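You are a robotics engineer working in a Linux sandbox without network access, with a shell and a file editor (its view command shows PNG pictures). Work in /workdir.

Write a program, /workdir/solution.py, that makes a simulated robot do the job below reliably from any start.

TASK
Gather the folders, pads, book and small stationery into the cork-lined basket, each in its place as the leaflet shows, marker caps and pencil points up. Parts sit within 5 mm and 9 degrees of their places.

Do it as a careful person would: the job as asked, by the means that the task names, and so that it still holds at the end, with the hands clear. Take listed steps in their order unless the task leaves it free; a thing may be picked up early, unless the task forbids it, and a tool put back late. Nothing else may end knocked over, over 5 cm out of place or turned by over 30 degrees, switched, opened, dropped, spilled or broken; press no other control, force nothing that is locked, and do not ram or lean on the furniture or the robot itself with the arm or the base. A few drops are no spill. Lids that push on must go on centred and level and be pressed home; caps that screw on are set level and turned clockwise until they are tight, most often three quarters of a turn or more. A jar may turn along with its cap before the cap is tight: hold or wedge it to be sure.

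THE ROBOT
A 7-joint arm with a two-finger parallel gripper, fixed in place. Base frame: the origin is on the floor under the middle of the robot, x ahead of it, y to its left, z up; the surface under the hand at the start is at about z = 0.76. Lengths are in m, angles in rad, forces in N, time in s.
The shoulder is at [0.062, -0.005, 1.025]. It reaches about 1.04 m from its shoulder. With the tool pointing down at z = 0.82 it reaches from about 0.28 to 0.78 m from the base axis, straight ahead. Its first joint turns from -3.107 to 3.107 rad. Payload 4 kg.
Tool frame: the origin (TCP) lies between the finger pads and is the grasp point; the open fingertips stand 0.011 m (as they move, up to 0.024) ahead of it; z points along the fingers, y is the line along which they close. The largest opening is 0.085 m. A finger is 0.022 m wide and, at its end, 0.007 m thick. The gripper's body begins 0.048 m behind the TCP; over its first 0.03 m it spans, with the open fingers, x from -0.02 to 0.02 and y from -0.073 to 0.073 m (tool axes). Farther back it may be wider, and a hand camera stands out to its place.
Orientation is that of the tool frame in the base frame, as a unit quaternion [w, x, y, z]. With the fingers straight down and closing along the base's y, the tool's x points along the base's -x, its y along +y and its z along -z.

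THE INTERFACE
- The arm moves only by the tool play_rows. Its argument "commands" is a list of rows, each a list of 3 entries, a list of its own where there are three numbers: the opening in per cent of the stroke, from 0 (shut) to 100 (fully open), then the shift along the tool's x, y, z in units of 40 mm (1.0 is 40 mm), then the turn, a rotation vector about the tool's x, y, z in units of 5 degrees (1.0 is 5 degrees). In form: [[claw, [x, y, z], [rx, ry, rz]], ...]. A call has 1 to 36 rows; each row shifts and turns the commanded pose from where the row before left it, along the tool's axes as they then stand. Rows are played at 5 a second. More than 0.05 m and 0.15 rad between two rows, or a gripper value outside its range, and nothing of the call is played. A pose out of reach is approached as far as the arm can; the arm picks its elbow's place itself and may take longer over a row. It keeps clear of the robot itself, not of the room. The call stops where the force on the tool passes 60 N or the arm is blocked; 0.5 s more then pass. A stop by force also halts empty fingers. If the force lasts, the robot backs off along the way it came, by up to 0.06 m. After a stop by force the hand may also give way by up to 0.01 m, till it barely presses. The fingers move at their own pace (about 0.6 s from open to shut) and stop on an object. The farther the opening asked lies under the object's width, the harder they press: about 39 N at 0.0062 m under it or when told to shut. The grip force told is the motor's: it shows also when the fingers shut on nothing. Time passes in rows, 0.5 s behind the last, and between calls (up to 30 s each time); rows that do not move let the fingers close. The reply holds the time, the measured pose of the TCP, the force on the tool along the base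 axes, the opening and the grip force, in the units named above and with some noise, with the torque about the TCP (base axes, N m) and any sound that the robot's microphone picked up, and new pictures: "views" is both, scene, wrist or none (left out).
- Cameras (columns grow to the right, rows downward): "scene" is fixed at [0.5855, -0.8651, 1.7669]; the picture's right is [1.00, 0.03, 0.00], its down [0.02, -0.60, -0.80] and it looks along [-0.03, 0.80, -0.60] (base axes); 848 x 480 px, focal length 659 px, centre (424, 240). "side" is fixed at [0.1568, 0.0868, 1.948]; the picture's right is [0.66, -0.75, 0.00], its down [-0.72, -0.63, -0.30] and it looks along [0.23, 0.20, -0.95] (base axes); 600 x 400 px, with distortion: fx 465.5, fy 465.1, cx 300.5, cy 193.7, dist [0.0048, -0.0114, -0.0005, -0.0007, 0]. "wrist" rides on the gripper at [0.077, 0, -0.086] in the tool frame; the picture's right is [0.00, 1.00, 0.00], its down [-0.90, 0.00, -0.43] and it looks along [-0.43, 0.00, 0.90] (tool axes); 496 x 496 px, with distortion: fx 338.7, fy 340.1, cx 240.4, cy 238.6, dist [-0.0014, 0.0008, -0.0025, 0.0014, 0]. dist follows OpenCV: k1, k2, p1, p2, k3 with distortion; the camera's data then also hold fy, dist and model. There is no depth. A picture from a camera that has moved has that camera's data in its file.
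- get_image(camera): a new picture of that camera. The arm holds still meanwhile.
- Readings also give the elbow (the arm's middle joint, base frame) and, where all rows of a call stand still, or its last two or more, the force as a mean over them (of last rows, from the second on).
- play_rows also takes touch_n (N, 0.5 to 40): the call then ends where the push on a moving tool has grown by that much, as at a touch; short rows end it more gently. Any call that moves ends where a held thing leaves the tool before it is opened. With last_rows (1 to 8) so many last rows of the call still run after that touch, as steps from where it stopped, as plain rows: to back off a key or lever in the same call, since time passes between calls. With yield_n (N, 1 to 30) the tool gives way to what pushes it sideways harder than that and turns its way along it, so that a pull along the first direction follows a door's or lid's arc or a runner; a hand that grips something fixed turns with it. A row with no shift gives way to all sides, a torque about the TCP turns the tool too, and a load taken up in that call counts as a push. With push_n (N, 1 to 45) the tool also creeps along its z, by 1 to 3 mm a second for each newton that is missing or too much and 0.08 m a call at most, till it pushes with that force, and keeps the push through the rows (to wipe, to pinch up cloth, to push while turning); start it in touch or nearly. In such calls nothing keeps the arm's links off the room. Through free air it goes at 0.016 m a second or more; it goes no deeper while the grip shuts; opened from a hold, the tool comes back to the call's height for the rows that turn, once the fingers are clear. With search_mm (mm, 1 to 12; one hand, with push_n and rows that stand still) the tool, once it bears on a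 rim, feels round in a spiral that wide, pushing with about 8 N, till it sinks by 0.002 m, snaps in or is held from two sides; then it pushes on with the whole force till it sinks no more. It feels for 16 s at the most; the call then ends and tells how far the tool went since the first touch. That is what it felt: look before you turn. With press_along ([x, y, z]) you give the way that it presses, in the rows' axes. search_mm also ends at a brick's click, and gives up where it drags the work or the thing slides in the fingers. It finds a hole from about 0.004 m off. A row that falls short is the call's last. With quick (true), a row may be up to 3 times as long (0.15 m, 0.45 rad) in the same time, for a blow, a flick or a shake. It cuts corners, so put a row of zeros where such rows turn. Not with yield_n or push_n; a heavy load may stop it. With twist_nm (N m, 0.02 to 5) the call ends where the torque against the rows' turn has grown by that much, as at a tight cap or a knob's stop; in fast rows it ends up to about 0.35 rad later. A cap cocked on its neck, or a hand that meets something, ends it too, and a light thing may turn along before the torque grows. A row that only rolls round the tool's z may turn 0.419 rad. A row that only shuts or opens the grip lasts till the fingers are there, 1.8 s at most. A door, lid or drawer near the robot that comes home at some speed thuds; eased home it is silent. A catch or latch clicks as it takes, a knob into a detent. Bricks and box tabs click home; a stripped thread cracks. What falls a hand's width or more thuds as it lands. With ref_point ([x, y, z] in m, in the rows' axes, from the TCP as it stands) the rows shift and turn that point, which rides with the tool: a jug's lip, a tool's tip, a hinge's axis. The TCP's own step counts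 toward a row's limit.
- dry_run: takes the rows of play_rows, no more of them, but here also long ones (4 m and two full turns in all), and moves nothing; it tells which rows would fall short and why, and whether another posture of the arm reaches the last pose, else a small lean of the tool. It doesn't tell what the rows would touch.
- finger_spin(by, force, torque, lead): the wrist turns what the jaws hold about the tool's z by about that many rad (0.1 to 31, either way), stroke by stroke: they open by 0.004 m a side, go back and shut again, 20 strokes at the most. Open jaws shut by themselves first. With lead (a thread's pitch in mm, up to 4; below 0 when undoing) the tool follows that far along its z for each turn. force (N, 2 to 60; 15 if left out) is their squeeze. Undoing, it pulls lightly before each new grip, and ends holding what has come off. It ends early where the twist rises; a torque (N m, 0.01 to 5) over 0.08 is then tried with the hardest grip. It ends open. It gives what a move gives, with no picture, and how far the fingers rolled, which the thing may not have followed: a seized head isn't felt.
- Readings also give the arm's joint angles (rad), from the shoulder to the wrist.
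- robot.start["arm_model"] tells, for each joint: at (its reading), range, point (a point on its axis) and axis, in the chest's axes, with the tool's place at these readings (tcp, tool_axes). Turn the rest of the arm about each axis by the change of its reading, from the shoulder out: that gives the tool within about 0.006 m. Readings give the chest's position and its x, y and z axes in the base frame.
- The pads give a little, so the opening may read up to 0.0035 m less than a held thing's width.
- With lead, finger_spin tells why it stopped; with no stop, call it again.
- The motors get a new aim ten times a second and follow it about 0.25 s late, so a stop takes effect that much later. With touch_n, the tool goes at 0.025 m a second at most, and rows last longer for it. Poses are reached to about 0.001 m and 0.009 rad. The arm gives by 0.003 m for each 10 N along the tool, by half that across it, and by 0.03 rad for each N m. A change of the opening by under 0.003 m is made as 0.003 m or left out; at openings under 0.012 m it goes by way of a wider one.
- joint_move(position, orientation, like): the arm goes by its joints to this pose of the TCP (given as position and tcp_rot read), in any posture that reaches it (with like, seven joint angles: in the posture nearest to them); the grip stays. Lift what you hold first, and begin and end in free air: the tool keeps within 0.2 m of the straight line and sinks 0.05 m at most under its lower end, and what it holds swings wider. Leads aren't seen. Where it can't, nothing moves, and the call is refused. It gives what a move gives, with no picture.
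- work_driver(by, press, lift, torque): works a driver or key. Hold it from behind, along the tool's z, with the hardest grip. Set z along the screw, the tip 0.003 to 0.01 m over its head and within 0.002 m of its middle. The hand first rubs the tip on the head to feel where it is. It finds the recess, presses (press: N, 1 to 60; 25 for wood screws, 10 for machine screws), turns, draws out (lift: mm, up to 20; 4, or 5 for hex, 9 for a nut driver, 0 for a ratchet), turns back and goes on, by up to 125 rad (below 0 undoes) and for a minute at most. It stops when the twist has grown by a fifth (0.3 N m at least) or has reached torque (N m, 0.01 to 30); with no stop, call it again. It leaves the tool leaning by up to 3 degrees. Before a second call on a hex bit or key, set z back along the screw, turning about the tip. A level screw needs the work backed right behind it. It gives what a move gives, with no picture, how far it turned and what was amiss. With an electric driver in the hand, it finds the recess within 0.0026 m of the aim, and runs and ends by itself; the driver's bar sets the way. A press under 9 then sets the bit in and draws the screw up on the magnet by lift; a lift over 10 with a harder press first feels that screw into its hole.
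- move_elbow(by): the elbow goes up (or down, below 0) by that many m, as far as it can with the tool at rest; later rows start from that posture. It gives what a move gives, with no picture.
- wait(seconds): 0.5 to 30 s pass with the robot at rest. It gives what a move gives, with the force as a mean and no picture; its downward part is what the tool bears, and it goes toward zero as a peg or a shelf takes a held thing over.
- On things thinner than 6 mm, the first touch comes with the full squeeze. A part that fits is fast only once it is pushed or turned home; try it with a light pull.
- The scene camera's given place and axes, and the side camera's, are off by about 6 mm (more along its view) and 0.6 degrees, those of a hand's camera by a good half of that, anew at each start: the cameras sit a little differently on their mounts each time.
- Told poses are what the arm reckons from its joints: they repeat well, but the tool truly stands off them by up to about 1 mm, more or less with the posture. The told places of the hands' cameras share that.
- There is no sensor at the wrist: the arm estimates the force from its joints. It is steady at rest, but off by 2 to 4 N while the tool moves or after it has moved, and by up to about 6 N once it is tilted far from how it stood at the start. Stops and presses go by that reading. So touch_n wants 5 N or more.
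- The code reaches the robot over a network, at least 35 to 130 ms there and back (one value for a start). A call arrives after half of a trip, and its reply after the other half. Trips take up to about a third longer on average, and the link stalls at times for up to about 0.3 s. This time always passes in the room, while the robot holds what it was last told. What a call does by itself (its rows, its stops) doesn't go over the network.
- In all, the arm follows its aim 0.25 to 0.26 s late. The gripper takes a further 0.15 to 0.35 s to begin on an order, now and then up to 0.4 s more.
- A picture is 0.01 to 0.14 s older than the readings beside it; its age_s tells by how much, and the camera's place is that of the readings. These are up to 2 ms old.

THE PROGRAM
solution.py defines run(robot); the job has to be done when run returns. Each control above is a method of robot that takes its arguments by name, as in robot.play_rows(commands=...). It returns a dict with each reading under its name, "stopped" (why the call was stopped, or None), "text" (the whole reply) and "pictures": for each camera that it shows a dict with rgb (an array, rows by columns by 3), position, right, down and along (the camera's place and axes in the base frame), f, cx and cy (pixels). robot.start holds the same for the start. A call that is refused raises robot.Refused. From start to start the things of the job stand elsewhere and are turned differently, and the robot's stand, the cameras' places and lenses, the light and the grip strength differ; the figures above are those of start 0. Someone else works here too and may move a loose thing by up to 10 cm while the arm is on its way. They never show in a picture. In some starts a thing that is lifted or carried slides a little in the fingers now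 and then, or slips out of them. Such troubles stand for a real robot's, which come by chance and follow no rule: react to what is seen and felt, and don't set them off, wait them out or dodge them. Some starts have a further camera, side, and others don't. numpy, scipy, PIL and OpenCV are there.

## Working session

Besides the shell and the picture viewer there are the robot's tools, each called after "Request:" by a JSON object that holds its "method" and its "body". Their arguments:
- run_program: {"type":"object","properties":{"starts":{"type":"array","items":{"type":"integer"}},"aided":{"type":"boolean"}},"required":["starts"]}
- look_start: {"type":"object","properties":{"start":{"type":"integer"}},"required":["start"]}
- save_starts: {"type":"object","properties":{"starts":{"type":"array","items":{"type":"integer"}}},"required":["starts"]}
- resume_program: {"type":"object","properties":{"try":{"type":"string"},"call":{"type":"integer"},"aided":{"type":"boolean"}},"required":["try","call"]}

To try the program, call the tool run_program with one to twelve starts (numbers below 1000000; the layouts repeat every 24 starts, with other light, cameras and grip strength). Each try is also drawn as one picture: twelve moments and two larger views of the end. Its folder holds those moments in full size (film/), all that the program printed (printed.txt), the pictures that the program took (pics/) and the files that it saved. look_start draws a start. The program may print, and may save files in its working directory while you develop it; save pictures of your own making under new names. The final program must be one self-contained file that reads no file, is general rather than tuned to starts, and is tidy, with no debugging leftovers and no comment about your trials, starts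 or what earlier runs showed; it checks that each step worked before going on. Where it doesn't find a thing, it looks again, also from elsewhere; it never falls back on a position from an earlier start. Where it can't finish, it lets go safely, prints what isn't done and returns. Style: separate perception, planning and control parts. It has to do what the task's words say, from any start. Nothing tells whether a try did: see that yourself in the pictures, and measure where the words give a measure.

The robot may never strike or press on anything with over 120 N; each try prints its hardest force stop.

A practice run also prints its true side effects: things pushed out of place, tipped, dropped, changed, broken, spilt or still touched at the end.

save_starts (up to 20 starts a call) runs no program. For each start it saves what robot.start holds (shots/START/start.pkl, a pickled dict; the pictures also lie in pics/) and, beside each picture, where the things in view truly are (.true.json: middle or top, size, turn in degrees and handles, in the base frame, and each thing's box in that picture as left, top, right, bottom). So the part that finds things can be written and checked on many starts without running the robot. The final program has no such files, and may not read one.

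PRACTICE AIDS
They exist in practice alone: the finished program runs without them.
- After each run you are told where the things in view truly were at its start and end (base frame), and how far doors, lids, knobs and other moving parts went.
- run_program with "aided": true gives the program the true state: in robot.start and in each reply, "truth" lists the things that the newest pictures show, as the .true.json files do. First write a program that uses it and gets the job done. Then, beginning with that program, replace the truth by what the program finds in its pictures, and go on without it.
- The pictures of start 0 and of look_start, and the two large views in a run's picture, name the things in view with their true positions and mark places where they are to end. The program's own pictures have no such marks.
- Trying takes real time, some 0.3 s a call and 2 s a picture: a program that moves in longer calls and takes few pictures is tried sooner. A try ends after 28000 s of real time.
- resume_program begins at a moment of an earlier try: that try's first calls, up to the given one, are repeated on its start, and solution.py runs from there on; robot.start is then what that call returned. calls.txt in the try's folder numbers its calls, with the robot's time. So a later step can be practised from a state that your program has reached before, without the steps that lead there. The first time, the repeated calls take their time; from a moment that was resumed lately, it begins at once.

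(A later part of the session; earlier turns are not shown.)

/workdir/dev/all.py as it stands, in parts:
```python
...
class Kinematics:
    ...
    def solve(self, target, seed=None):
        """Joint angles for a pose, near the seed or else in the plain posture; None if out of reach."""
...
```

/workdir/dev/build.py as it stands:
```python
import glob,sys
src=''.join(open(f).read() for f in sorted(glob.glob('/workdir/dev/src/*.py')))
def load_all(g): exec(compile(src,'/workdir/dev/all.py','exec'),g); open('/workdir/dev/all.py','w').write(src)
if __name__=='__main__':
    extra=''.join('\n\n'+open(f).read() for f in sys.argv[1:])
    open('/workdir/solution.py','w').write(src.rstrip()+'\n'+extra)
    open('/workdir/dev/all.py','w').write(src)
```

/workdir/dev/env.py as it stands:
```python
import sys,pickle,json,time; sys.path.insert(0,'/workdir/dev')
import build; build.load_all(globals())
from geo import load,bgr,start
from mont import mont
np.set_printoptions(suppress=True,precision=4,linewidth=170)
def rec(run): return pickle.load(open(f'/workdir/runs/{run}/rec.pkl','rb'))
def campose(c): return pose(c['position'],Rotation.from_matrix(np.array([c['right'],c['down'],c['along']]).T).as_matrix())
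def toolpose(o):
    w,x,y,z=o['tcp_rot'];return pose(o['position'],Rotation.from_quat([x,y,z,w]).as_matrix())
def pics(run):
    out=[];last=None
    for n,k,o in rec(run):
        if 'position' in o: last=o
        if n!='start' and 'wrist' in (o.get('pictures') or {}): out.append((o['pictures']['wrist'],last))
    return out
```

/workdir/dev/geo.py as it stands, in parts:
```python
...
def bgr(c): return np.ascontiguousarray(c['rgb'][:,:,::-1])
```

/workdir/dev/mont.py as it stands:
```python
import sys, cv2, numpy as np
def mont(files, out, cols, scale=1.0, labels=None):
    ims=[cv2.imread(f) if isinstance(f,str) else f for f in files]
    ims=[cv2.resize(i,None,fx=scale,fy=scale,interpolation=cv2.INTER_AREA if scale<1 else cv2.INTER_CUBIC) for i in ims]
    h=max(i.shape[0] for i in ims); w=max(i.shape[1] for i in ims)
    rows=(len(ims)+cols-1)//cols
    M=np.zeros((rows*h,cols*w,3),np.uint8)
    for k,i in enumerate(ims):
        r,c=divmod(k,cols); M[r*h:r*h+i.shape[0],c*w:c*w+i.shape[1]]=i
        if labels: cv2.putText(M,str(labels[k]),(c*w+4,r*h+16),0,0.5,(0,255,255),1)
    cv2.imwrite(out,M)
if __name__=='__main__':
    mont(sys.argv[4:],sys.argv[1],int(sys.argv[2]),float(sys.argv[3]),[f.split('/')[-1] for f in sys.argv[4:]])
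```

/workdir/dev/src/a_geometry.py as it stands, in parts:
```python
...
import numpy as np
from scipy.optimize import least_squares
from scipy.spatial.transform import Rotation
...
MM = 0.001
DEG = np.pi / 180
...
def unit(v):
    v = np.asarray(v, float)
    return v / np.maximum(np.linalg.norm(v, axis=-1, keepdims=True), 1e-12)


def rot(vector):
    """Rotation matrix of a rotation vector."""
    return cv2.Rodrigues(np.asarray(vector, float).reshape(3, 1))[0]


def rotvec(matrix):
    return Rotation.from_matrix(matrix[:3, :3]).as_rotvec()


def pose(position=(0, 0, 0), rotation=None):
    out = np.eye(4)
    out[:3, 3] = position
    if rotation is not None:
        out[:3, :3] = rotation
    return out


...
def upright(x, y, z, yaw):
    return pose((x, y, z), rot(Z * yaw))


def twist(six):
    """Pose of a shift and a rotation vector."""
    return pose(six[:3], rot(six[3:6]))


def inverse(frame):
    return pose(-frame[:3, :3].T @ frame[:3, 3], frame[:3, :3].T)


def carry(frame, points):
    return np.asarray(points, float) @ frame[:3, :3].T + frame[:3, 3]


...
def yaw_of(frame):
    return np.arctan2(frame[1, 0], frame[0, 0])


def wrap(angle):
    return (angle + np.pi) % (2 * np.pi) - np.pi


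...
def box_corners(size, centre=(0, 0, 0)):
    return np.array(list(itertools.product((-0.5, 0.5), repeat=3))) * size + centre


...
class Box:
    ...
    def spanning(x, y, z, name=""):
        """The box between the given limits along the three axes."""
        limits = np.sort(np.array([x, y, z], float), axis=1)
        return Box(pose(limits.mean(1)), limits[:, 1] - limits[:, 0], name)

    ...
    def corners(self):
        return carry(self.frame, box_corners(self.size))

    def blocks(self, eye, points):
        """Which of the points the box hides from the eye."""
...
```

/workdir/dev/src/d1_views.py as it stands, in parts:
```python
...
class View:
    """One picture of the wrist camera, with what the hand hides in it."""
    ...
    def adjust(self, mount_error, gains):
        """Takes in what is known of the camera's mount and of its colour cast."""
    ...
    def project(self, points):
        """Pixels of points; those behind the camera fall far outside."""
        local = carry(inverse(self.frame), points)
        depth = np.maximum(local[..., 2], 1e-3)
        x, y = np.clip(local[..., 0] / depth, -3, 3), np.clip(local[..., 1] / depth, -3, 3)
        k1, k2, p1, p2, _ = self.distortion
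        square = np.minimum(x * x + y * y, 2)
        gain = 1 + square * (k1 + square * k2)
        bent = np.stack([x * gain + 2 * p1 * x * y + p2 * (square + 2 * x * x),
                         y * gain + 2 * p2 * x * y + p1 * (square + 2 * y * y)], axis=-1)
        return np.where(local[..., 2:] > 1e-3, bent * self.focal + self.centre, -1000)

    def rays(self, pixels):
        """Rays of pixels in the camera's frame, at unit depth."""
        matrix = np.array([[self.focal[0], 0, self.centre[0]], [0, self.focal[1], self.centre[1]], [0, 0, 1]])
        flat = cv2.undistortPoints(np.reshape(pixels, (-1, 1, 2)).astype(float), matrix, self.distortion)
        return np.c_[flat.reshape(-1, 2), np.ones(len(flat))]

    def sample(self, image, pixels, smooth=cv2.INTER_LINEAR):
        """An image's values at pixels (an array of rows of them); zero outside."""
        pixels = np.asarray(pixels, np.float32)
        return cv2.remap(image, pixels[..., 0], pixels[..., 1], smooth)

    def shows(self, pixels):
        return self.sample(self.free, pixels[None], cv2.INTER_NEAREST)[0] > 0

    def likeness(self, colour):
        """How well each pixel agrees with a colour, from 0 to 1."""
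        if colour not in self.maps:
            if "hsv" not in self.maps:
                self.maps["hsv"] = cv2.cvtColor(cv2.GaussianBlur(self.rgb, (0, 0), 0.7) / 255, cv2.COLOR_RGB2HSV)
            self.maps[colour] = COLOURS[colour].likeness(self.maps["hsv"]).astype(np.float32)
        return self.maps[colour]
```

View /workdir/dev/a.png

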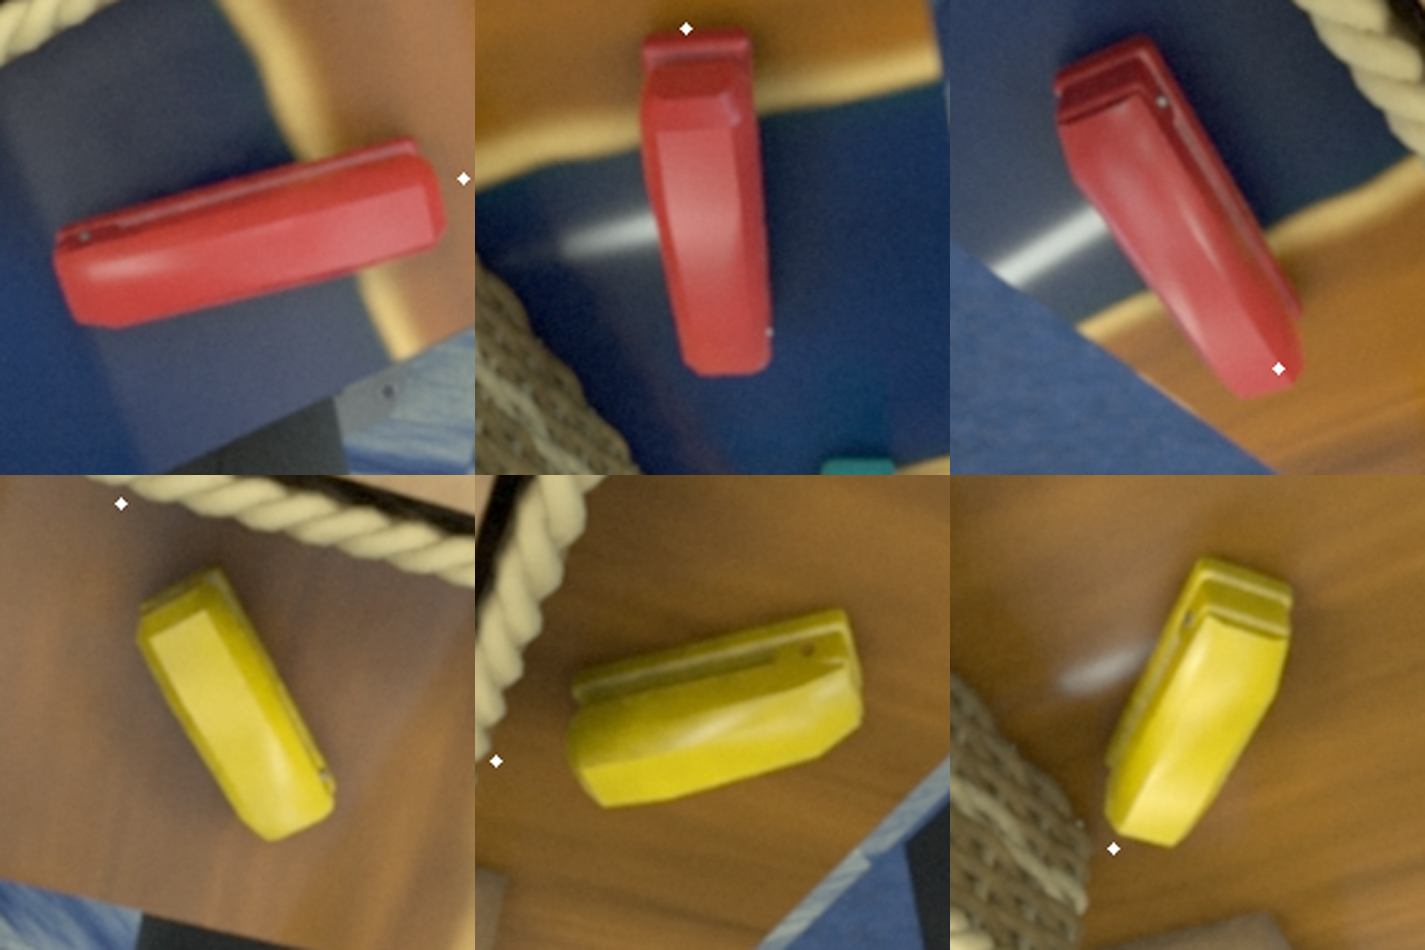

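```bash
cd /workdir && sed -i 's/^from scipy.optimize import least_squares/from scipy.optimize import least_squares\nfrom scipy.spatial import ConvexHull/' dev/src/a_geometry.py && cat > dev/src/c1_shapes.py <<'E'
# ======================================================================================
# Shapes and colours
# ======================================================================================


@dataclass
class Colour:
    hue: tuple
    saturation: tuple
    value: tuple

    def likeness(self, hsv):
        def band(x, limits, softness):
            return np.clip(1 + np.minimum(x - limits[0], limits[1] - x) / softness, 0, 1)

        middle = np.mean(self.hue)
        hue = (hsv[..., 0] - middle + 180) % 360 - 180 + middle
        return band(hue, self.hue, 6) * band(hsv[..., 1], self.saturation, 0.1) * band(hsv[..., 2], self.value, 0.1)


COLOURS = {
    "red": Colour((-12, 8), (0.52, 1), (0.2, 2)),
    "orange": Colour((22, 31), (0.7, 1), (0.5, 2)),
    "bright orange": Colour((22, 31), (0.68, 1), (0.8, 2)),
    "manila": Colour((38, 47), (0.45, 0.75), (0.25, 2)),
    "yellow": Colour((46, 58), (0.64, 1), (0.2, 2)),
    "green": Colour((115, 150), (0.35, 1), (0.2, 2)),
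    "teal": Colour((158, 186), (0.42, 1), (0.15, 2)),
    "sky": Colour((198, 213), (0.5, 1), (0.18, 2)),
    "blue": Colour((213, 232), (0.52, 0.85), (0.36, 2)),
    "purple": Colour((275, 315), (0.35, 1), (0.1, 0.8)),
    "pink": Colour((320, 355), (0.24, 0.48), (0.4, 2)),
    "eraser": Colour((-2, 12), (0.36, 0.56), (0.5, 2)),
    "wood": Colour((33, 44), (0.3, 0.5), (0.6, 2)),
    "white": Colour((0, 360), (0, 0.22), (0.55, 2)),
    "grey": Colour((0, 360), (0, 0.15), (0.3, 0.8)),
    "black": Colour((0, 360), (0, 1), (0, 0.17)),
}
CORK_RGB = np.array([172.0, 132.0, 83.0])
RELIEF = "relief"  # in place of a colour: brighter than what lies beside it


@dataclass
class Outline:
    """Points on edges, with the edge's direction, the way out of the thing and the colour inside."""

    points: np.ndarray
    tangents: np.ndarray
    normals: np.ndarray
    colours: np.ndarray

    @staticmethod
    def joined(outlines):
        return Outline(*(np.concatenate(column) for column in zip(*(vars(o).values() for o in outlines))))

    def only(self, chosen):
        return Outline(*(column[chosen] for column in vars(self).values()))

    def at(self, frame):
        axes = frame[:3, :3].T
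        return Outline(carry(frame, self.points), self.tangents @ axes, self.normals @ axes, self.colours)


class Piece:
    """A convex piece of one colour, given by its corners in millimetres."""

    def __init__(self, colour, corners):
        hull = ConvexHull(np.asarray(corners, float) * MM)
        self.colour = colour
        self.corners = hull.points[hull.vertices]
        self.planes = hull.equations
        edges = [
            (face, other, *np.delete(hull.simplices[face], k))
            for face, neighbours in enumerate(hull.neighbors)
            for k, other in enumerate(neighbours)
            if face < other and self.planes[face, :3] @ self.planes[other, :3] < 1 - 1e-9
        ]
        self.faces, self.ends = np.array(edges)[:, :2], hull.points[np.array(edges)[:, 2:]]

    def silhouette(self, eye, spacing):
        facing = self.planes[:, :3] @ eye + self.planes[:, 3] > 0
        ends = self.ends[facing[self.faces[:, 0]] != facing[self.faces[:, 1]]]
        counts = np.maximum(1, np.round(np.linalg.norm(ends[:, 1] - ends[:, 0], axis=1) / spacing)).astype(int)
        shares = np.concatenate([(np.arange(n) + 0.5) / n for n in counts])[:, None]
        a, b = np.repeat(ends, counts, axis=0).transpose(1, 0, 2)
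        normals = unit(np.cross(b - a, a - eye))
        normals *= np.sign(np.sum(normals * (a - self.corners.mean(0)), axis=1))[:, None]
        return Outline(a + shares * (b - a), unit(b - a), normals, np.full(len(a), self.colour, object))

    def crossed(self, eye, points, reach):
        """Which rays from the eye meet the piece within the given share of the way to their point."""
        rate = (points - eye) @ self.planes[:, :3].T
        rate[np.abs(rate) < 1e-12] = 1e-12
        share = -(self.planes[:, :3] @ eye + self.planes[:, 3]) / rate
        enter, leave = np.where(rate < 0, share, 0).max(1), np.where(rate > 0, share, np.inf).min(1)
        return (enter < leave) & (enter < reach)


def block(colour, x, y, z, bevel=0.0):
    """A block between limits; a single number is a width about the middle."""
    limits = np.array([(-side / 2, side / 2) if np.isscalar(side) else side for side in (x, y, z)], float)
    size = limits[:, 1] - limits[:, 0]
    return Piece(colour, np.vstack([box_corners(size - 2 * bevel * (1 - axis), limits.mean(1)) for axis in np.eye(3)]))


def rod(colour, *rings):
    """A round piece along z, by the height and diameter of its rings."""
    angles = np.arange(16) * np.pi / 8
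    return Piece(colour, [(d / 2 * np.cos(a), d / 2 * np.sin(a), z) for z, d in rings for a in angles])


class Shape:
    """How a thing looks: convex pieces in its own frame."""

    def __init__(self, *pieces):
        self.pieces = pieces

    def outline(self, eye, spacing):
        parts = []
        for piece in self.pieces:
            outline = piece.silhouette(eye, spacing)
            beside = outline.points + 0.3 * MM * outline.normals
            hidden = np.zeros(len(beside), bool)
            for other in self.pieces:
                if other is not piece:
                    hidden |= other.crossed(eye, beside, np.inf if other.colour == piece.colour else 0.99)
            parts.append(outline.only(~hidden))
        return Outline.joined(parts)


class Assembly:
    """Shapes that keep their places to each other."""

    def __init__(self, members):
        self.members = list(members)

    def outline(self, eye, spacing):
        return Outline.joined(shape.outline(carry(inverse(at), eye), spacing).at(at) for shape, at in self.members)


class Pattern:
    """Flat rectangles and circles, darker inside than the surface round them, or the other way round."""

    def __init__(self, rectangles, circles=(), borders=()):
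        self.rectangles, self.circles, self.borders = list(rectangles), list(circles), list(borders)

    def outline(self, eye, spacing):
        points, normals = [], []
        for sign, (*centre, width, height) in [(-1, r) for r in self.rectangles] + [(1, r) for r in self.borders]:
            for along, across, length, breadth in ((X, Y, width, height), (Y, X, height, width)):
                count = max(2, int(length / spacing))
                for side, share in itertools.product((-1, 1), np.linspace(-1, 1, count)):
                    points.append(np.r_[centre, 0] + along * share * (length / 2 - 3 * MM) + across * side * breadth / 2)
                    normals.append(sign * side * across)
        for *centre, diameter in self.circles:
            for angle in np.arange(12) * np.pi / 6:
                normals.append(-np.array([np.cos(angle), np.sin(angle), 0]))
                points.append(np.r_[centre, 0] - normals[-1] * diameter / 2)
        normals = np.array(normals)
        return Outline(np.array(points), np.cross(normals, Z), normals, np.full(len(normals), RELIEF, object))
E
cat > dev/src/d2_fits.py <<'E'


@dataclass
class Sighting:
    """Edges of a shape as one view shows them: for each point, the line that it must lie on."""

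    view: View
    points: np.ndarray
    lines: np.ndarray
    weights: np.ndarray
    expected: int

    def misses(self, frame, camera=None):
        """How far, in pixels, the points lie off their lines when the shape is at that pose."""
        local = carry(inverse(self.view.frame if camera is None else camera) @ frame, self.points)
        return self.view.focal[0] * np.sum(self.lines * local, axis=1) / local[:, 2]


def visible_outline(view, shape, frame, hiders):
    eye = carry(inverse(frame), view.eye)
    spacing = np.clip(5 * np.linalg.norm(eye - Z * 0.05) / view.focal[0], 2 * MM, 6 * MM)
    outline = shape.outline(eye, spacing)
    seen = outline.at(frame)
    pixels = view.project(seen.points)
    keep = view.shows(pixels)
    for box in hiders:
        keep &= ~box.blocks(view.eye, seen.points + 1 * MM * seen.normals)
    return outline.only(keep)


def find_edges(view, shape, frame, reach, hiders=()):
    """Searches across the shape's outline, up to so many pixels, for where the picture has its edges."""
    outline = visible_outline(view, shape, frame, hiders)
    if len(outline.points) < 3:
        return Sighting(view, np.zeros((0, 3)), np.zeros((0, 3)), np.zeros(0), 0)
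    seen = outline.at(frame)
    pixels = view.project(seen.points)
    along = unit(view.project(seen.points + 1e-4 * seen.tangents) - pixels)
    across = np.c_[along[:, 1], -along[:, 0]]
    across *= np.sign(np.sum((view.project(seen.points + 1e-4 * seen.normals) - pixels) * across, axis=1))[:, None]

    steps = np.arange(-np.ceil(reach) - 3, np.ceil(reach) + 3.01, 0.5)
    track = pixels[:, None] + across[:, None] * steps[:, None]
    profile = np.mean([view.sample(view.rgb, track + k * along[:, None], cv2.INTER_CUBIC) for k in (-1, 0, 1)], axis=0)
    fall = profile[:, 4:-6] - profile[:, 6:-4]
    change = np.linalg.norm(fall, axis=2)
    fitting = np.ones((len(pixels), len(steps) - 12))
    for colour in set(outline.colours):
        rows = outline.colours == colour
        if colour == RELIEF:
            change[rows] = np.maximum(fall[rows].sum(2), 0) / np.sqrt(3)
        else:
            like = view.sample(view.likeness(colour), track[rows])
            inside = np.maximum(np.maximum(like[:, 1:-11], like[:, 3:-9]), like[:, 5:-7])
            fitting[rows] = inside * (1 - 0.7 * np.minimum(like[:, 9:-3], like[:, 11:-1]))
    before, here, after = change[:, :-2], change[:, 1:-1], change[:, 2:]
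    offsets = steps[6:-6] + 0.25 * (before - after) / np.minimum(before - 2 * here + after, -1e-6)
    clear = view.sample(view.free, track[:, 6:-6], cv2.INTER_NEAREST) > 0
    merit = ((here >= before) & (here > after) & (here > 5) & clear) * fitting * here / (here + 10)
    best = np.arange(len(pixels)), np.argmax(merit * np.exp(-0.4 * (steps[6:-6] / reach) ** 2), axis=1)
    good = merit[best] > 0.1
    if not good.any():
        return Sighting(view, np.zeros((0, 3)), np.zeros((0, 3)), np.zeros(0), len(good))
    found = (pixels + across * offsets[best][:, None])[good]
    lines = np.cross(view.rays(found), view.rays(found + along[good]))
    lines /= np.linalg.norm(lines[:, :2], axis=1, keepdims=True)
    return Sighting(view, outline.points[good], lines, np.minimum(2 * merit[best][good], 1), len(good))


@dataclass
class Fit:
    frame: np.ndarray
    support: float  # the share of the outline in sight that lies on edges of the picture
    count: int  # how many points of the outline were in sight
    spread: np.ndarray  # how uncertain the six freedoms still are

    def holds(self, support=0.55, count=15):
        return self.support >= support and self.count >= count


def solve_robustly(misses, weights, freedom, tolerance):
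    """Gauss-Newton on pixel misses, against a prior of zero with the given spreads."""
    freedom = np.asarray(freedom, float)
    step = np.zeros(len(freedom))
    weights = weights * min(1, 60 / max(weights.sum(), 1)) / 0.5**2
    for round_ in range(6):
        now = misses(step)
        slopes = np.array([misses(step + 1e-6 * axis) - now for axis in np.eye(len(step))]).T / 1e-6
        trust = weights / (1 + (now / (tolerance * max(1, 3 - round_))) ** 2) ** 2
        normal = slopes.T @ (slopes * trust[:, None]) + np.diag(freedom**-2)
        step = step - np.linalg.solve(normal, slopes.T @ (trust * now) + step / freedom**2)
    return step, np.sqrt(np.diag(np.linalg.inv(normal)))


def fit_shape(shape, guess, views, freedom, hiders=(), reaches=(8, 4, 2), pivot=np.eye(4)):
    """Moves a shape from its guessed pose until its outline lies on the edges of the views.

    The freedom gives the spreads of shift and turn along the axes of the pivot, a pose in the shape's frame.
    """
    frame, back = guess, inverse(pivot)
    for reach in reaches:
        sightings = [find_edges(view, shape, frame, reach, hiders) for view in views]
        offset = back @ inverse(guess) @ frame @ pivot
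        start = np.r_[offset[:3, 3], rotvec(offset)]

        def misses(step):
            return np.concatenate([s.misses(guess @ pivot @ twist(step) @ back) for s in sightings])

        weights = np.concatenate([s.weights for s in sightings])
        step, spread = solve_robustly(misses, weights, freedom, max(0.7, reach / 4), start)
        frame = guess @ pivot @ twist(step) @ back
    count = sum(s.expected for s in sightings)
    return Fit(frame, np.sum(weights * np.exp(-0.5 * (misses(step) / 1.0) ** 2)) / max(count, 1), count, spread)


def scan(views, marks, centre, reach, yaws, step=3 * MM, keep=3):
    """The best upright poses, within reach of a centre, for marks: (colour, weight, points in the thing's frame)."""
    radius = max(np.linalg.norm(points[:, :2], axis=1).max() for _, _, points in marks)
    cells, border = int(reach / step), int(radius / step) + 2
    ticks = np.arange(-cells - border, cells + border + 1) * step
    grid = np.stack(np.meshgrid(centre[0] + ticks, centre[1] + ticks, indexing="ij"), axis=-1)
    layers = {}

    def layer(colour, level):
        if (colour, level) not in layers:
            points = np.dstack([grid, np.full(grid.shape[:2], centre[2] + level * 4 * MM)])
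            total, seen = 0, 0
            for view in views:
                pixels = view.project(points)
                free = view.sample(view.free, pixels, cv2.INTER_NEAREST).astype(np.float32)
                total, seen = total + free * view.sample(view.likeness(colour), pixels), seen + free
            layers[colour, level] = total / np.maximum(seen, 1)
        return layers[colour, level]

    size = 2 * cells + 1
    scores = np.zeros((len(yaws), size, size), np.float32)
    for score, yaw in zip(scores, yaws):
        for colour, weight, points in marks:
            places = np.round(points @ rot(Z * yaw).T / [step, step, 4 * MM]).astype(int) + [border, border, 0]
            part = np.zeros_like(score)
            for i, j, level in places:
                part += layer(colour, level)[i:i + size, j:j + size]
            score += weight / len(points) * part
    best = []
    for _ in range(keep):
        k, i, j = np.unravel_index(np.argmax(scores), scores.shape)
        best.append((float(scores[k, i, j]), upright(*grid[i + border, j + border], centre[2], yaws[k])))
        alike = np.abs(wrap(np.asarray(yaws) - yaws[k])) < 30 * DEG
        scores[alike, max(0, i - 6):i + 7, max(0, j - 6):j + 7] = -np.inf
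    return best
E
python3 - <<'E'
import re
p='/workdir/dev/src/d2_fits.py';s=open(p).read()
s=s.replace('def solve_robustly(misses, weights, freedom, tolerance):','def solve_robustly(misses, weights, freedom, tolerance, step):').replace('    step = np.zeros(len(freedom))\n','')
open(p,'w').write(s)
p='/workdir/dev/src/d1_views.py';s=open(p).read()
s=s.replace('''        if colour not in self.maps:
            if "hsv"''','''        if colour == RELIEF and colour not in self.maps:
            light = np.log(cv2.GaussianBlur(self.rgb, (0, 0), 0.8).sum(2) + 40)
            self.maps[colour] = np.clip((light - cv2.GaussianBlur(light, (0, 0), 10)) / 0.15, -1, 1)
        if colour not in self.maps:
            if "hsv"''')
open(p,'w').write(s)
E
cat > dev/src/c2_things.py <<'E'


# ======================================================================================
# The things of the job
# ======================================================================================

TABLE = 0.76
CORK_TOP = TABLE + 0.0565
CORK = np.array([0, 0, 332.1, 241.6]) * MM


@dataclass(eq=False)
class Part:
    """A thing that goes into the basket.

    Its frame has the origin under its foot, x along its width, y away from its front and z up, as it stands
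    in the basket. The basket's frame lies in the middle of the cork's top: x to the right, y to the back.
    """

    name: str
    size: np.ndarray
    shape: Shape
    mouth: np.ndarray  # middle, then width and breadth, or diameter
    depth: float
    kind: str
    home: np.ndarray = None  # where it stands in the rack or lies on the pen rest
    turns: int = 1  # in how many turns about z it looks the same
    bodies: list = field(default_factory=list)

    def __post_init__(self):
        self.size, self.mouth, self.depth = np.array(self.size) * MM, np.array(self.mouth) * MM, self.depth * MM
        self.bodies = self.bodies or [Box(pose(Z * self.size[2] / 2), self.size)]
        for body in self.bodies:
            body.name = self.name

    @property
    def seat(self):
        return pose((*self.mouth[:2], -self.depth))


def in_rack(x, y, lean=0.0):
    return pose(np.array([x, y, 5]) * MM, rot(X * -lean * DEG))


def on_rest(place, length, height):
    """Pens lie side by side along the rest's y, pointing along its x."""
    return pose(np.array([-length / 2, place, height]) * MM, rot(Y * 90 * DEG))


def folder(name, colour, v, y):
    shape = Shape(block(colour, 305, 6, (0, 225)))
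    return Part(name, (305, 6, 225), shape, (0, v, 311.5, 9), 45, "flat", in_rack(0, y, 2))


def pad(name, colour, size, mouth, home):
    width, thickness, height = size
    top = block("white", width, thickness, (height - 0.2, height))
    cover = block(colour, width, (-thickness / 2 - 0.1, -thickness / 2), (0, height - 0.1))
    return Part(name, size, Shape(top, cover), mouth, 45, "flat", in_rack(*home))


def marker(colour, u, place):
    shape = Shape(rod(colour, (0, 11), (2, 14), (11, 15)), rod("white", (11, 16), (96, 16)),
                  rod(colour, (96, 16), (130, 15), (134.5, 13), (136, 9)))
    return Part(f"{colour} marker", (16, 16, 136), shape, (u, -45.8, 18.9), 45, "pen", on_rest(place, 136, 23), 0)


def pencil(name, u, place):
    shape = Shape(rod("eraser", (0, 5.5), (1, 6.5), (7, 6.5)), rod("green", (19, 7.4), (157, 7.4)),
                  rod("wood", (157, 6.8), (170, 2)))
    return Part(name, (7.4, 7.4, 175), shape, (u, -7.8, 10.9), 45, "pen", on_rest(place, 175, 19), 0)


def stapler(colour, length, u, width):
    profile = [(-0.5, 11, 0), (-0.5, 11, 4), (0.48, 11, 0), (0.48, 11, 4), (-0.5, 10, 16), (-0.33, 10, 19),
               (-0.3, 7, 25), (0.2, 6, 29), (0.42, 6, 29), (0.5, 7, 22), (0.44, 11, 20), (0.5, 8, 15)]
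    shape = Shape(Piece(colour, [(x * length, side * y, z) for x, y, z in profile for side in (-1, 1)]))
    return Part(f"{colour} stapler", (length, 22, 29), shape, (u, -50.6, width, 26.3), 13, "small")


def charger(colour, u):
    shape = Shape(block(colour, 38, 24, (0, 42), bevel=2.2))
    bodies = [Box.spanning((-0.019, 0.019), (-0.012, 0.012), (0, 0.042)),
              Box.spanning((-0.012, 0.012), (-0.002, 0.002), (0.042, 0.061))]
    return Part(f"{colour} charger", (38, 24, 42), shape, (u, -94.7, 42.1, 28.1), 20, "small", turns=2, bodies=bodies)


def battery_pack():
    shape = Shape(block("grey", 75, (7.5, 8.5), (70, 110)), block("teal", 60, (-8, 7), (30, 52), bevel=2))
    bodies = [Box.spanning((-0.0375, 0.0375), (0.0075, 0.0085), (0, 0.11)),
              Box.spanning((-0.031, 0.031), (-0.0085, 0.0075), (0, 0.055))]
    return Part("battery pack", (75, 17, 110), shape, (12.1, -6.8, 79.8, 20.7), 30, "pack", in_rack(-90, -129),
                bodies=bodies)


def glue_stick():
    shape = Shape(rod("black", (0, 19), (9, 19)), rod("orange", (9, 20), (84, 20), (85, 18)))
    return Part("glue stick", (20, 20, 85), shape, (135.1, -91.8, 23.8), 35, "small", turns=0)


STEPS = [  # in the leaflet's order
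    folder("manila folder", "manila", 103.2, -4),
    folder("payroll folder", "teal", 78.2, 38),
    pad("blue steno pad", "sky", (146, 8, 214), (80, 52.2, 151.6, 11.5), (-80, -87)),
    pad("yellow steno pad", "yellow", (146, 8, 214), (-80, 52.2, 151.6, 11.5), (80, -46)),
    pad("black notebook", "black", (142, 8, 195), (80, 25.2, 147.7, 11.6), (-80, -45)),
    pad("red notebook", "red", (142, 8, 195), (-80, 25.2, 147.7, 11.6), (79, -88)),
    battery_pack(),
    pad("book", "purple", (110, 16, 175), (-97.9, -6.8, 115.7, 19.7), (60, -130)),
    pencil("left pencil", 98.1, 40),
    pencil("right pencil", 138.1, -40),
    marker("red", 68.1, 0),
    marker("green", 105.1, -80),
    marker("blue", 142.1, 80),
    stapler("yellow", 66, -7.8, 71.2),
    stapler("red", 92, -107.7, 97.3),
    charger("teal", -79.8),
    charger("grey", -134.8),
    glue_stick(),
    Part("pink cube", (45, 45, 45), Shape(block("pink", 45, 45, (0, 45))), (66.1, -88.7, 49, 49), 20, "small", turns=4),
    Part("staple box", (60, 20, 38), Shape(block("blue", 60, 20, (0, 38))), (-11.8, -94.6, 64.2, 24), 20, "small",
         turns=2),
]
BASKET = Pattern([p.mouth for p in STEPS if len(p.mouth) == 4], [p.mouth for p in STEPS if len(p.mouth) == 3], [CORK])
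E
cat >> dev/env.py <<'E'
PART={p.name:p for p in STEPS}
def overlay(v,items,k=2,hiders=(),box=None,edges=True):
    im=cv2.resize(np.uint8(255*np.clip(v.rgb[:,:,::-1]/255,0,1)**0.8),None,fx=k,fy=k,interpolation=cv2.INTER_CUBIC)
    for sh,fr in items:
        o=visible_outline(v,sh,fr,hiders)
        if not len(o.points): continue
        for x,y in v.project(carry(fr,o.points)): cv2.circle(im,(int(round((x+.5)*k-.5)),int(round((y+.5)*k-.5))),1,(255,0,255),-1)
    if box is not None:
        x,y=np.clip(v.project(np.array(box[0])),box[1],496-box[1]).astype(int)*k;r=box[1]*k;im=im[y-r:y+r,x-r:x+r]
    return im
def truth(run):
    t=rec(run)[0][2]['truth']; return t['things'] if isinstance(t,dict) else t
E
cat > dev/t3.py <<'E'
from env import *
def marks():
    o=BASKET.outline(None,0.016)
    return [(RELIEF,1,o.points-o.normals*0.004),(RELIEF,-1,o.points+o.normals*0.004)]
def calibrate(views,basket):
    step=np.zeros(12)
    for reach in (8,4,2,2):
        for v in views: v.adjust(twist(step[:6]),(1,1,1))
        S=[find_edges(v,BASKET,basket@twist(step[6:]),reach) for v in views]
        f=lambda x:np.concatenate([s.misses(basket@twist(x[6:]),s.view.told@twist(x[:6])) for s in S])
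        w=np.concatenate([s.weights for s in S])
        step,spread=solve_robustly(f,w,[.02]*3+[.04]*3+[.05,.05,.02,.003,.003,.1],max(.7,reach/4),step)
    return step,basket@twist(step[6:]),np.median(abs(f(step))),spread
import pickle;out={}
for s in (0,1,3,5,8,10):
    V=[View(p,0.0853) for p,o in pics(f'006_start{s}')[:-1]]
    t=time.time();b=scan(V[:1],marks(),np.array([.48,.18,CORK_TOP]),0.35,np.arange(0,360,3)*DEG,step=0.004)
    print(s,[round(x[0],2) for x in b],b[0][1][:3,3],np.degrees(yaw_of(b[0][1])).round(1),round(time.time()-t,1))
    f=fit_shape(BASKET,b[0][1],V[:1],[.01,.01,.005,.002,.002,.05]);print('  ',f.support,f.count)
    for sub in (V[:5],V):
        t=time.time();x,B,m,sp=calibrate(sub,f.frame);print('  ',x[:3]*1000,np.degrees(x[3:6]),B[:3,3],np.degrees(x[9:11]),round(m,2),round(time.time()-t,1))
    out[s]=(x[:6],B)
print(sp)
pickle.dump(out,open('dev/cal.pkl','wb'))
E
python3 dev/t3.py
```

```text
0 [0.43, 0.4, 0.39] [0.44   0.332  0.8165] -45.0 0.8
   0.9736573718429596 268
   [ 0.1567 -2.1318 -4.6316] [-0.0485  0.1089 -0.2811] [0.4456 0.3321 0.8161] [0.0063 0.0063] 0.18 0.5
   [ 0.5249 -2.1725 -4.8843] [-0.0853  0.0754 -0.3069] [0.4454 0.332  0.8163] [0.0088 0.0009] 0.18 1.0
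1 [0.42, 0.41, 0.38] [ 0.496  -0.028   0.8165] -90.0 0.9
   0.9751802162465008 255
   [-2.3048 -0.0203 -5.3488] [ 0.0912  0.0415 -0.2353] [ 0.4995 -0.0305  0.8161] [0.0068 0.0024] 0.22 0.5
   [-1.8996  0.0539 -5.4684] [ 0.0695  0.0158 -0.2525] [ 0.4993 -0.0304  0.8163] [ 0.0078 -0.0106] 0.23 0.9
3 [0.29, 0.26, 0.25] [0.6    0.184  0.8165] -48.0 0.9
   0.34690415687928206 442
   [ 3.572   2.9287 -1.7554] [ 0.2977 -0.4164 -0.6575] [0.6013 0.1834 0.8166] [0.0049 0.0219] 0.9 0.5
   [15.0819 -9.5373  2.4905] [-1.4621 -1.8425 -0.5227] [0.5978 0.1849 0.8156] [ 0.0019 -0.0087] 0.94 0.8
5 [0.24, 0.23, 0.21] [ 0.496  -0.128   0.8165] -90.0 0.8
   0.9795899486725186 154
   [ 0.3824 -0.0893 -3.4996] [ 0.3131 -0.2164  0.0928] [ 0.5003 -0.1308  0.8172] [0.0228 0.0236] 0.14 0.4
   [ 1.3377 -0.0383 -3.4374] [ 0.3271 -0.3663  0.1158] [ 0.5002 -0.1307  0.8166] [0.0117 0.0131] 0.15 0.8
8 [0.49, 0.48, 0.4] [0.592  0.26   0.8165] -45.0 0.9
   0.383806094394578 619
   [-1.7719 -2.2847  3.4378] [-0.0134 -0.1348  0.2447] [0.5929 0.2615 0.8148] [0.0121 0.0241] 0.18 0.4
   [-3.5664 -1.2877  3.8959] [0.1781 0.1364 0.3038] [0.5932 0.2616 0.8157] [-0.0256  0.0317] 0.21 0.8
10 [0.29, 0.27, 0.27] [0.504  0.024  0.8165] -90.0 0.9
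   0.980949877573392 180
   [ 0.1773  7.1956 -6.2787] [ 0.119  -0.0244 -0.2863] [0.4985 0.0207 0.8165] [-0.0235  0.0529] 0.16 0.5
   [-1.5635  7.0609 -6.1715] [ 0.1005  0.2248 -0.333 ] [0.4985 0.0207 0.8165] [-0.0158 -0.0217] 0.19 0.8
[0.001  0.0012 0.001  0.0026 0.0024 0.0009 0.0003 0.0002 0.0009 0.0026 0.0022 0.0013]
```

```bash
cd /workdir && sed -i 's/scores\[alike, max(0, i - 6):i + 7, max(0, j - 6):j + 7\]/scores[alike, max(0, i - 4):i + 5, max(0, j - 4):j + 5]/' dev/src/d2_fits.py && cat > dev/t3.py <<'E'
from env import *
def marks():
    out=[]
    for pat in (Pattern(BASKET.rectangles[:6]),Pattern(BASKET.rectangles[6:]),Pattern([],BASKET.circles),Pattern([],[],[CORK])):
        o=pat.outline(None,0.02)
        out+=[(RELIEF,1,o.points-o.normals*0.004),(RELIEF,-1,o.points+o.normals*0.004)]
    return out
def calibrate(views,basket):
    step=np.zeros(12)
    for reach in (8,4,2,2):
        for v in views: v.adjust(twist(step[:6]),(1,1,1))
        S=[find_edges(v,BASKET,basket@twist(step[6:]),reach) for v in views]
        f=lambda x:np.concatenate([s.misses(basket@twist(x[6:]),s.view.told@twist(x[:6])) for s in S])
        w=np.concatenate([s.weights for s in S])
        step,spread=solve_robustly(f,w,[.02]*3+[.04]*3+[.05,.05,.02,.003,.003,.1],max(.7,reach/4),step)
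    return step,basket@twist(step[6:]),np.median(abs(f(step))),spread
import pickle;out={}
for s in (0,1,3,5,8,10):
    V=[View(p,0.0853) for p,o in pics(f'006_start{s}')[:-1]]
    t=time.time();b=scan(V[:1],marks(),np.array([.48,.18,CORK_TOP]),0.35,np.arange(0,360,2)*DEG,step=0.003,keep=5)
    F=[fit_shape(BASKET,x[1],V[:1],[.01,.01,.005,.002,.002,.05]) for x in b]
    print(s,[(round(x[0],2),round(float(f.support),2)) for x,f in zip(b,F)],round(time.time()-t,1))
    f=max(F,key=lambda f:f.support)
    for sub in (V[:5],V):
        t=time.time();x,B,m,sp=calibrate(sub,f.frame);print('  ',x[:3]*1000,np.degrees(x[3:6]),B[:3,3],np.degrees(yaw_of(B)).round(2),round(m,2))
    out[s]=(x[:6],B)
pickle.dump(out,open('dev/cal.pkl','wb'))
E
python3 dev/t3.py
```

```text
0 [(1.47, 0.47), (1.45, 0.97), (1.39, 0.11), (1.38, 0.69), (1.34, 0.3)] 2.1
   [ 0.156  -2.1331 -4.6305] [-0.0486  0.109  -0.2811] [0.4456 0.3321 0.8161] -45.02 0.18
   [ 0.5256 -2.1725 -4.8843] [-0.0853  0.0753 -0.3069] [0.4454 0.332  0.8163] -45.0 0.18
1 [(1.45, 0.49), (1.42, 0.64), (1.42, 0.98), (1.38, 0.44), (1.26, 0.36)] 2.0
   [-2.3048 -0.0207 -5.3488] [ 0.0912  0.0415 -0.2352] [ 0.4995 -0.0305  0.8161] -90.07 0.22
   [-1.8999  0.0536 -5.4685] [ 0.0694  0.0158 -0.2525] [ 0.4993 -0.0304  0.8163] -90.07 0.23
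3 [(1.24, 0.29), (1.22, 0.33), (1.2, 0.24), (1.17, 0.28), (1.14, 0.33)] 1.9
   [ 9.9468  4.7104 -1.4684] [ 0.5251 -0.9955  0.4533] [0.7305 0.1468 0.8142] -132.05 0.83
   [ 5.5826  3.3427 -2.2124] [ 0.1136 -0.5863 -0.1999] [0.7295 0.1503 0.8184] -131.05 0.87
5 [(1.09, 0.13), (0.99, 0.13), (0.93, 0.1), (0.92, 0.16), (0.9, 0.17)] 2.0
   [-2.9875 -3.9311 -1.306 ] [-0.3818  0.2347  0.1308] [ 0.5252 -0.1297  0.8188] -53.38 0.81
   [-6.455   5.0597  0.8652] [0.7702 0.6585 0.5953] [ 0.5233 -0.1296  0.8192] -53.87 0.94
8 [(1.7, 0.98), (1.67, 0.38), (1.38, 0.65), (1.37, 0.18), (1.32, 0.2)] 2.1
   [1.4218 3.8929 5.2872] [0.2378 0.2061 0.338 ] [0.4799 0.3676 0.8153] -45.15 0.15
   [1.6137 4.3371 4.6184] [0.2688 0.1562 0.3094] [0.4799 0.3676 0.8155] -45.12 0.15
10 [(1.25, 0.25), (1.21, 0.18), (1.21, 0.21), (1.17, 0.27), (1.16, 0.3)] 2.0
   [10.4894  1.6402  3.597 ] [ 0.2167 -0.8679 -0.0132] [ 0.6839 -0.1116  0.8162] 90.24 0.7
   [-1.1492  3.8846  0.1117] [ 0.7311  0.4291 -0.2319] [ 0.687  -0.1098  0.8169] 91.29 0.78
```

```bash
cd /workdir && cat > dev/t4.py <<'E'
from env import *
ims=[]
for s in (0,3,5,10):
    v=View(pics(f'006_start{s}')[0][0],0.0853)
    ims+=[bgr({'rgb':v.raw.astype(np.uint8)}),cv2.cvtColor(np.uint8(127+127*v.likeness(RELIEF)*v.free),cv2.COLOR_GRAY2BGR)]
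mont(ims,'dev/a.png',4,0.7)
E
python3 dev/t4.py
```

```text
(no output)
```

View /workdir/dev/a.png

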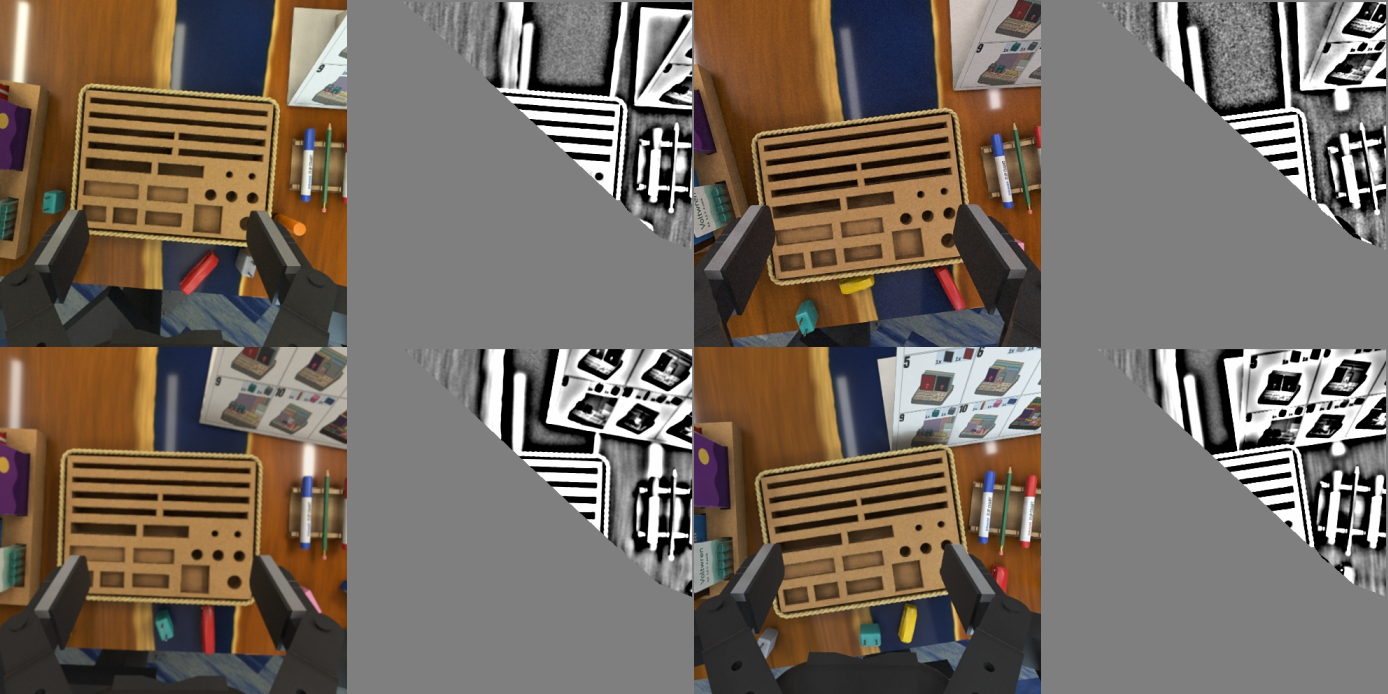

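```bash
cd /workdir && python3 - <<'E'
p='/workdir/dev/src/d1_views.py';s=open(p).read()
s=s.replace('''        depth = np.maximum(local[..., 2], 1e-3)
        x, y = np.clip(local[..., 0] / depth, -3, 3), np.clip(local[..., 1] / depth, -3, 3)
''','''        depth = np.maximum(local[..., 2], 0.1 * np.hypot(local[..., 0], local[..., 1]) + 1e-9)
        x, y = local[..., 0] / depth, local[..., 1] / depth
''').replace('''        square = np.minimum(x * x + y * y, 2)
''','''        square = x * x + y * y
        k1, k2, p1, p2 = np.multiply.outer([k1, k2, p1, p2], square < 2)
''').replace("        return np.where(local[..., 2:] > 1e-3, bent * self.focal + self.centre, -1000)","        return bent * self.focal + self.centre")
s=s.replace('''        k1, k2, p1, p2, _ = self.distortion
        square = x * x + y * y
        k1, k2, p1, p2 = np.multiply.outer([k1, k2, p1, p2], square < 2)
''','''        square = x * x + y * y
        k1, k2, p1, p2 = np.multiply.outer(self.distortion[:4], square < 2)
''')
open(p,'w').write(s)
E
python3 dev/t3.py
```

```text
0 [(5.4, 0.97), (3.07, 0.7), (3.04, 0.68), (2.4, 0.56), (2.3, 0.52)] 1.9
   [ 0.1643 -2.0948 -4.6295] [-0.0435  0.1077 -0.2807] [0.4456 0.3321 0.8161] -45.02 0.18
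   [ 0.5261 -2.1513 -4.8801] [-0.0826  0.0753 -0.307 ] [0.4454 0.332  0.8163] -45.0 0.18
1 [(5.22, 0.95), (2.96, 0.65), (2.77, 0.66), (2.58, 0.68), (2.44, 0.54)] 2.0
   [-2.3139  0.0419 -5.3529] [ 0.0997  0.0425 -0.2338] [ 0.4995 -0.0304  0.8161] -90.07 0.22
   [-1.9001  0.0741 -5.4706] [ 0.072   0.0157 -0.252 ] [ 0.4992 -0.0304  0.8163] -90.07 0.23
3 [(5.44, 0.96), (3.9, 0.74), (3.14, 0.72), (3.03, 0.74), (2.84, 0.62)] 2.2
   [0.4722 3.3785 9.268 ] [-0.3171 -0.1756  0.3864] [0.4807 0.2964 0.8173] -45.08 0.23
   [1.2297 2.6726 9.4011] [-0.4206 -0.288   0.397 ] [0.4808 0.2963 0.8174] -45.11 0.25
5 [(5.75, 0.97), (2.95, 0.69), (2.61, 0.67), (2.3, 0.61), (2.14, 0.3)] 2.1
   [ 0.4914 -0.3821 -3.2734] [ 0.2723 -0.23    0.0934] [ 0.5003 -0.1308  0.8169] -90.14 0.14
   [ 0.9691  0.4376 -3.302 ] [ 0.3893 -0.2967  0.1072] [ 0.5003 -0.1308  0.8168] -90.14 0.16
8 [(6.81, 0.98), (3.74, 0.67), (3.64, 0.67), (3.0, 0.55), (2.82, 0.53)] 2.1
   [1.7645 4.1988 5.0112] [0.2666 0.1489 0.3274] [0.4798 0.3677 0.8155] -45.14 0.15
   [1.3529 4.5477 4.6348] [0.2996 0.2086 0.278 ] [0.4798 0.3677 0.8159] -45.08 0.16
10 [(4.62, 0.98), (2.67, 0.66), (2.57, 0.71), (2.34, 0.71), (2.32, 0.34)] 2.2
   [ 0.1672  7.1981 -6.2779] [ 0.1194 -0.0229 -0.2863] [0.4985 0.0207 0.8165] -89.9 0.16
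   [-1.566   7.0613 -6.1711] [ 0.1006  0.2251 -0.3329] [0.4985 0.0207 0.8165] -89.8 0.19
```

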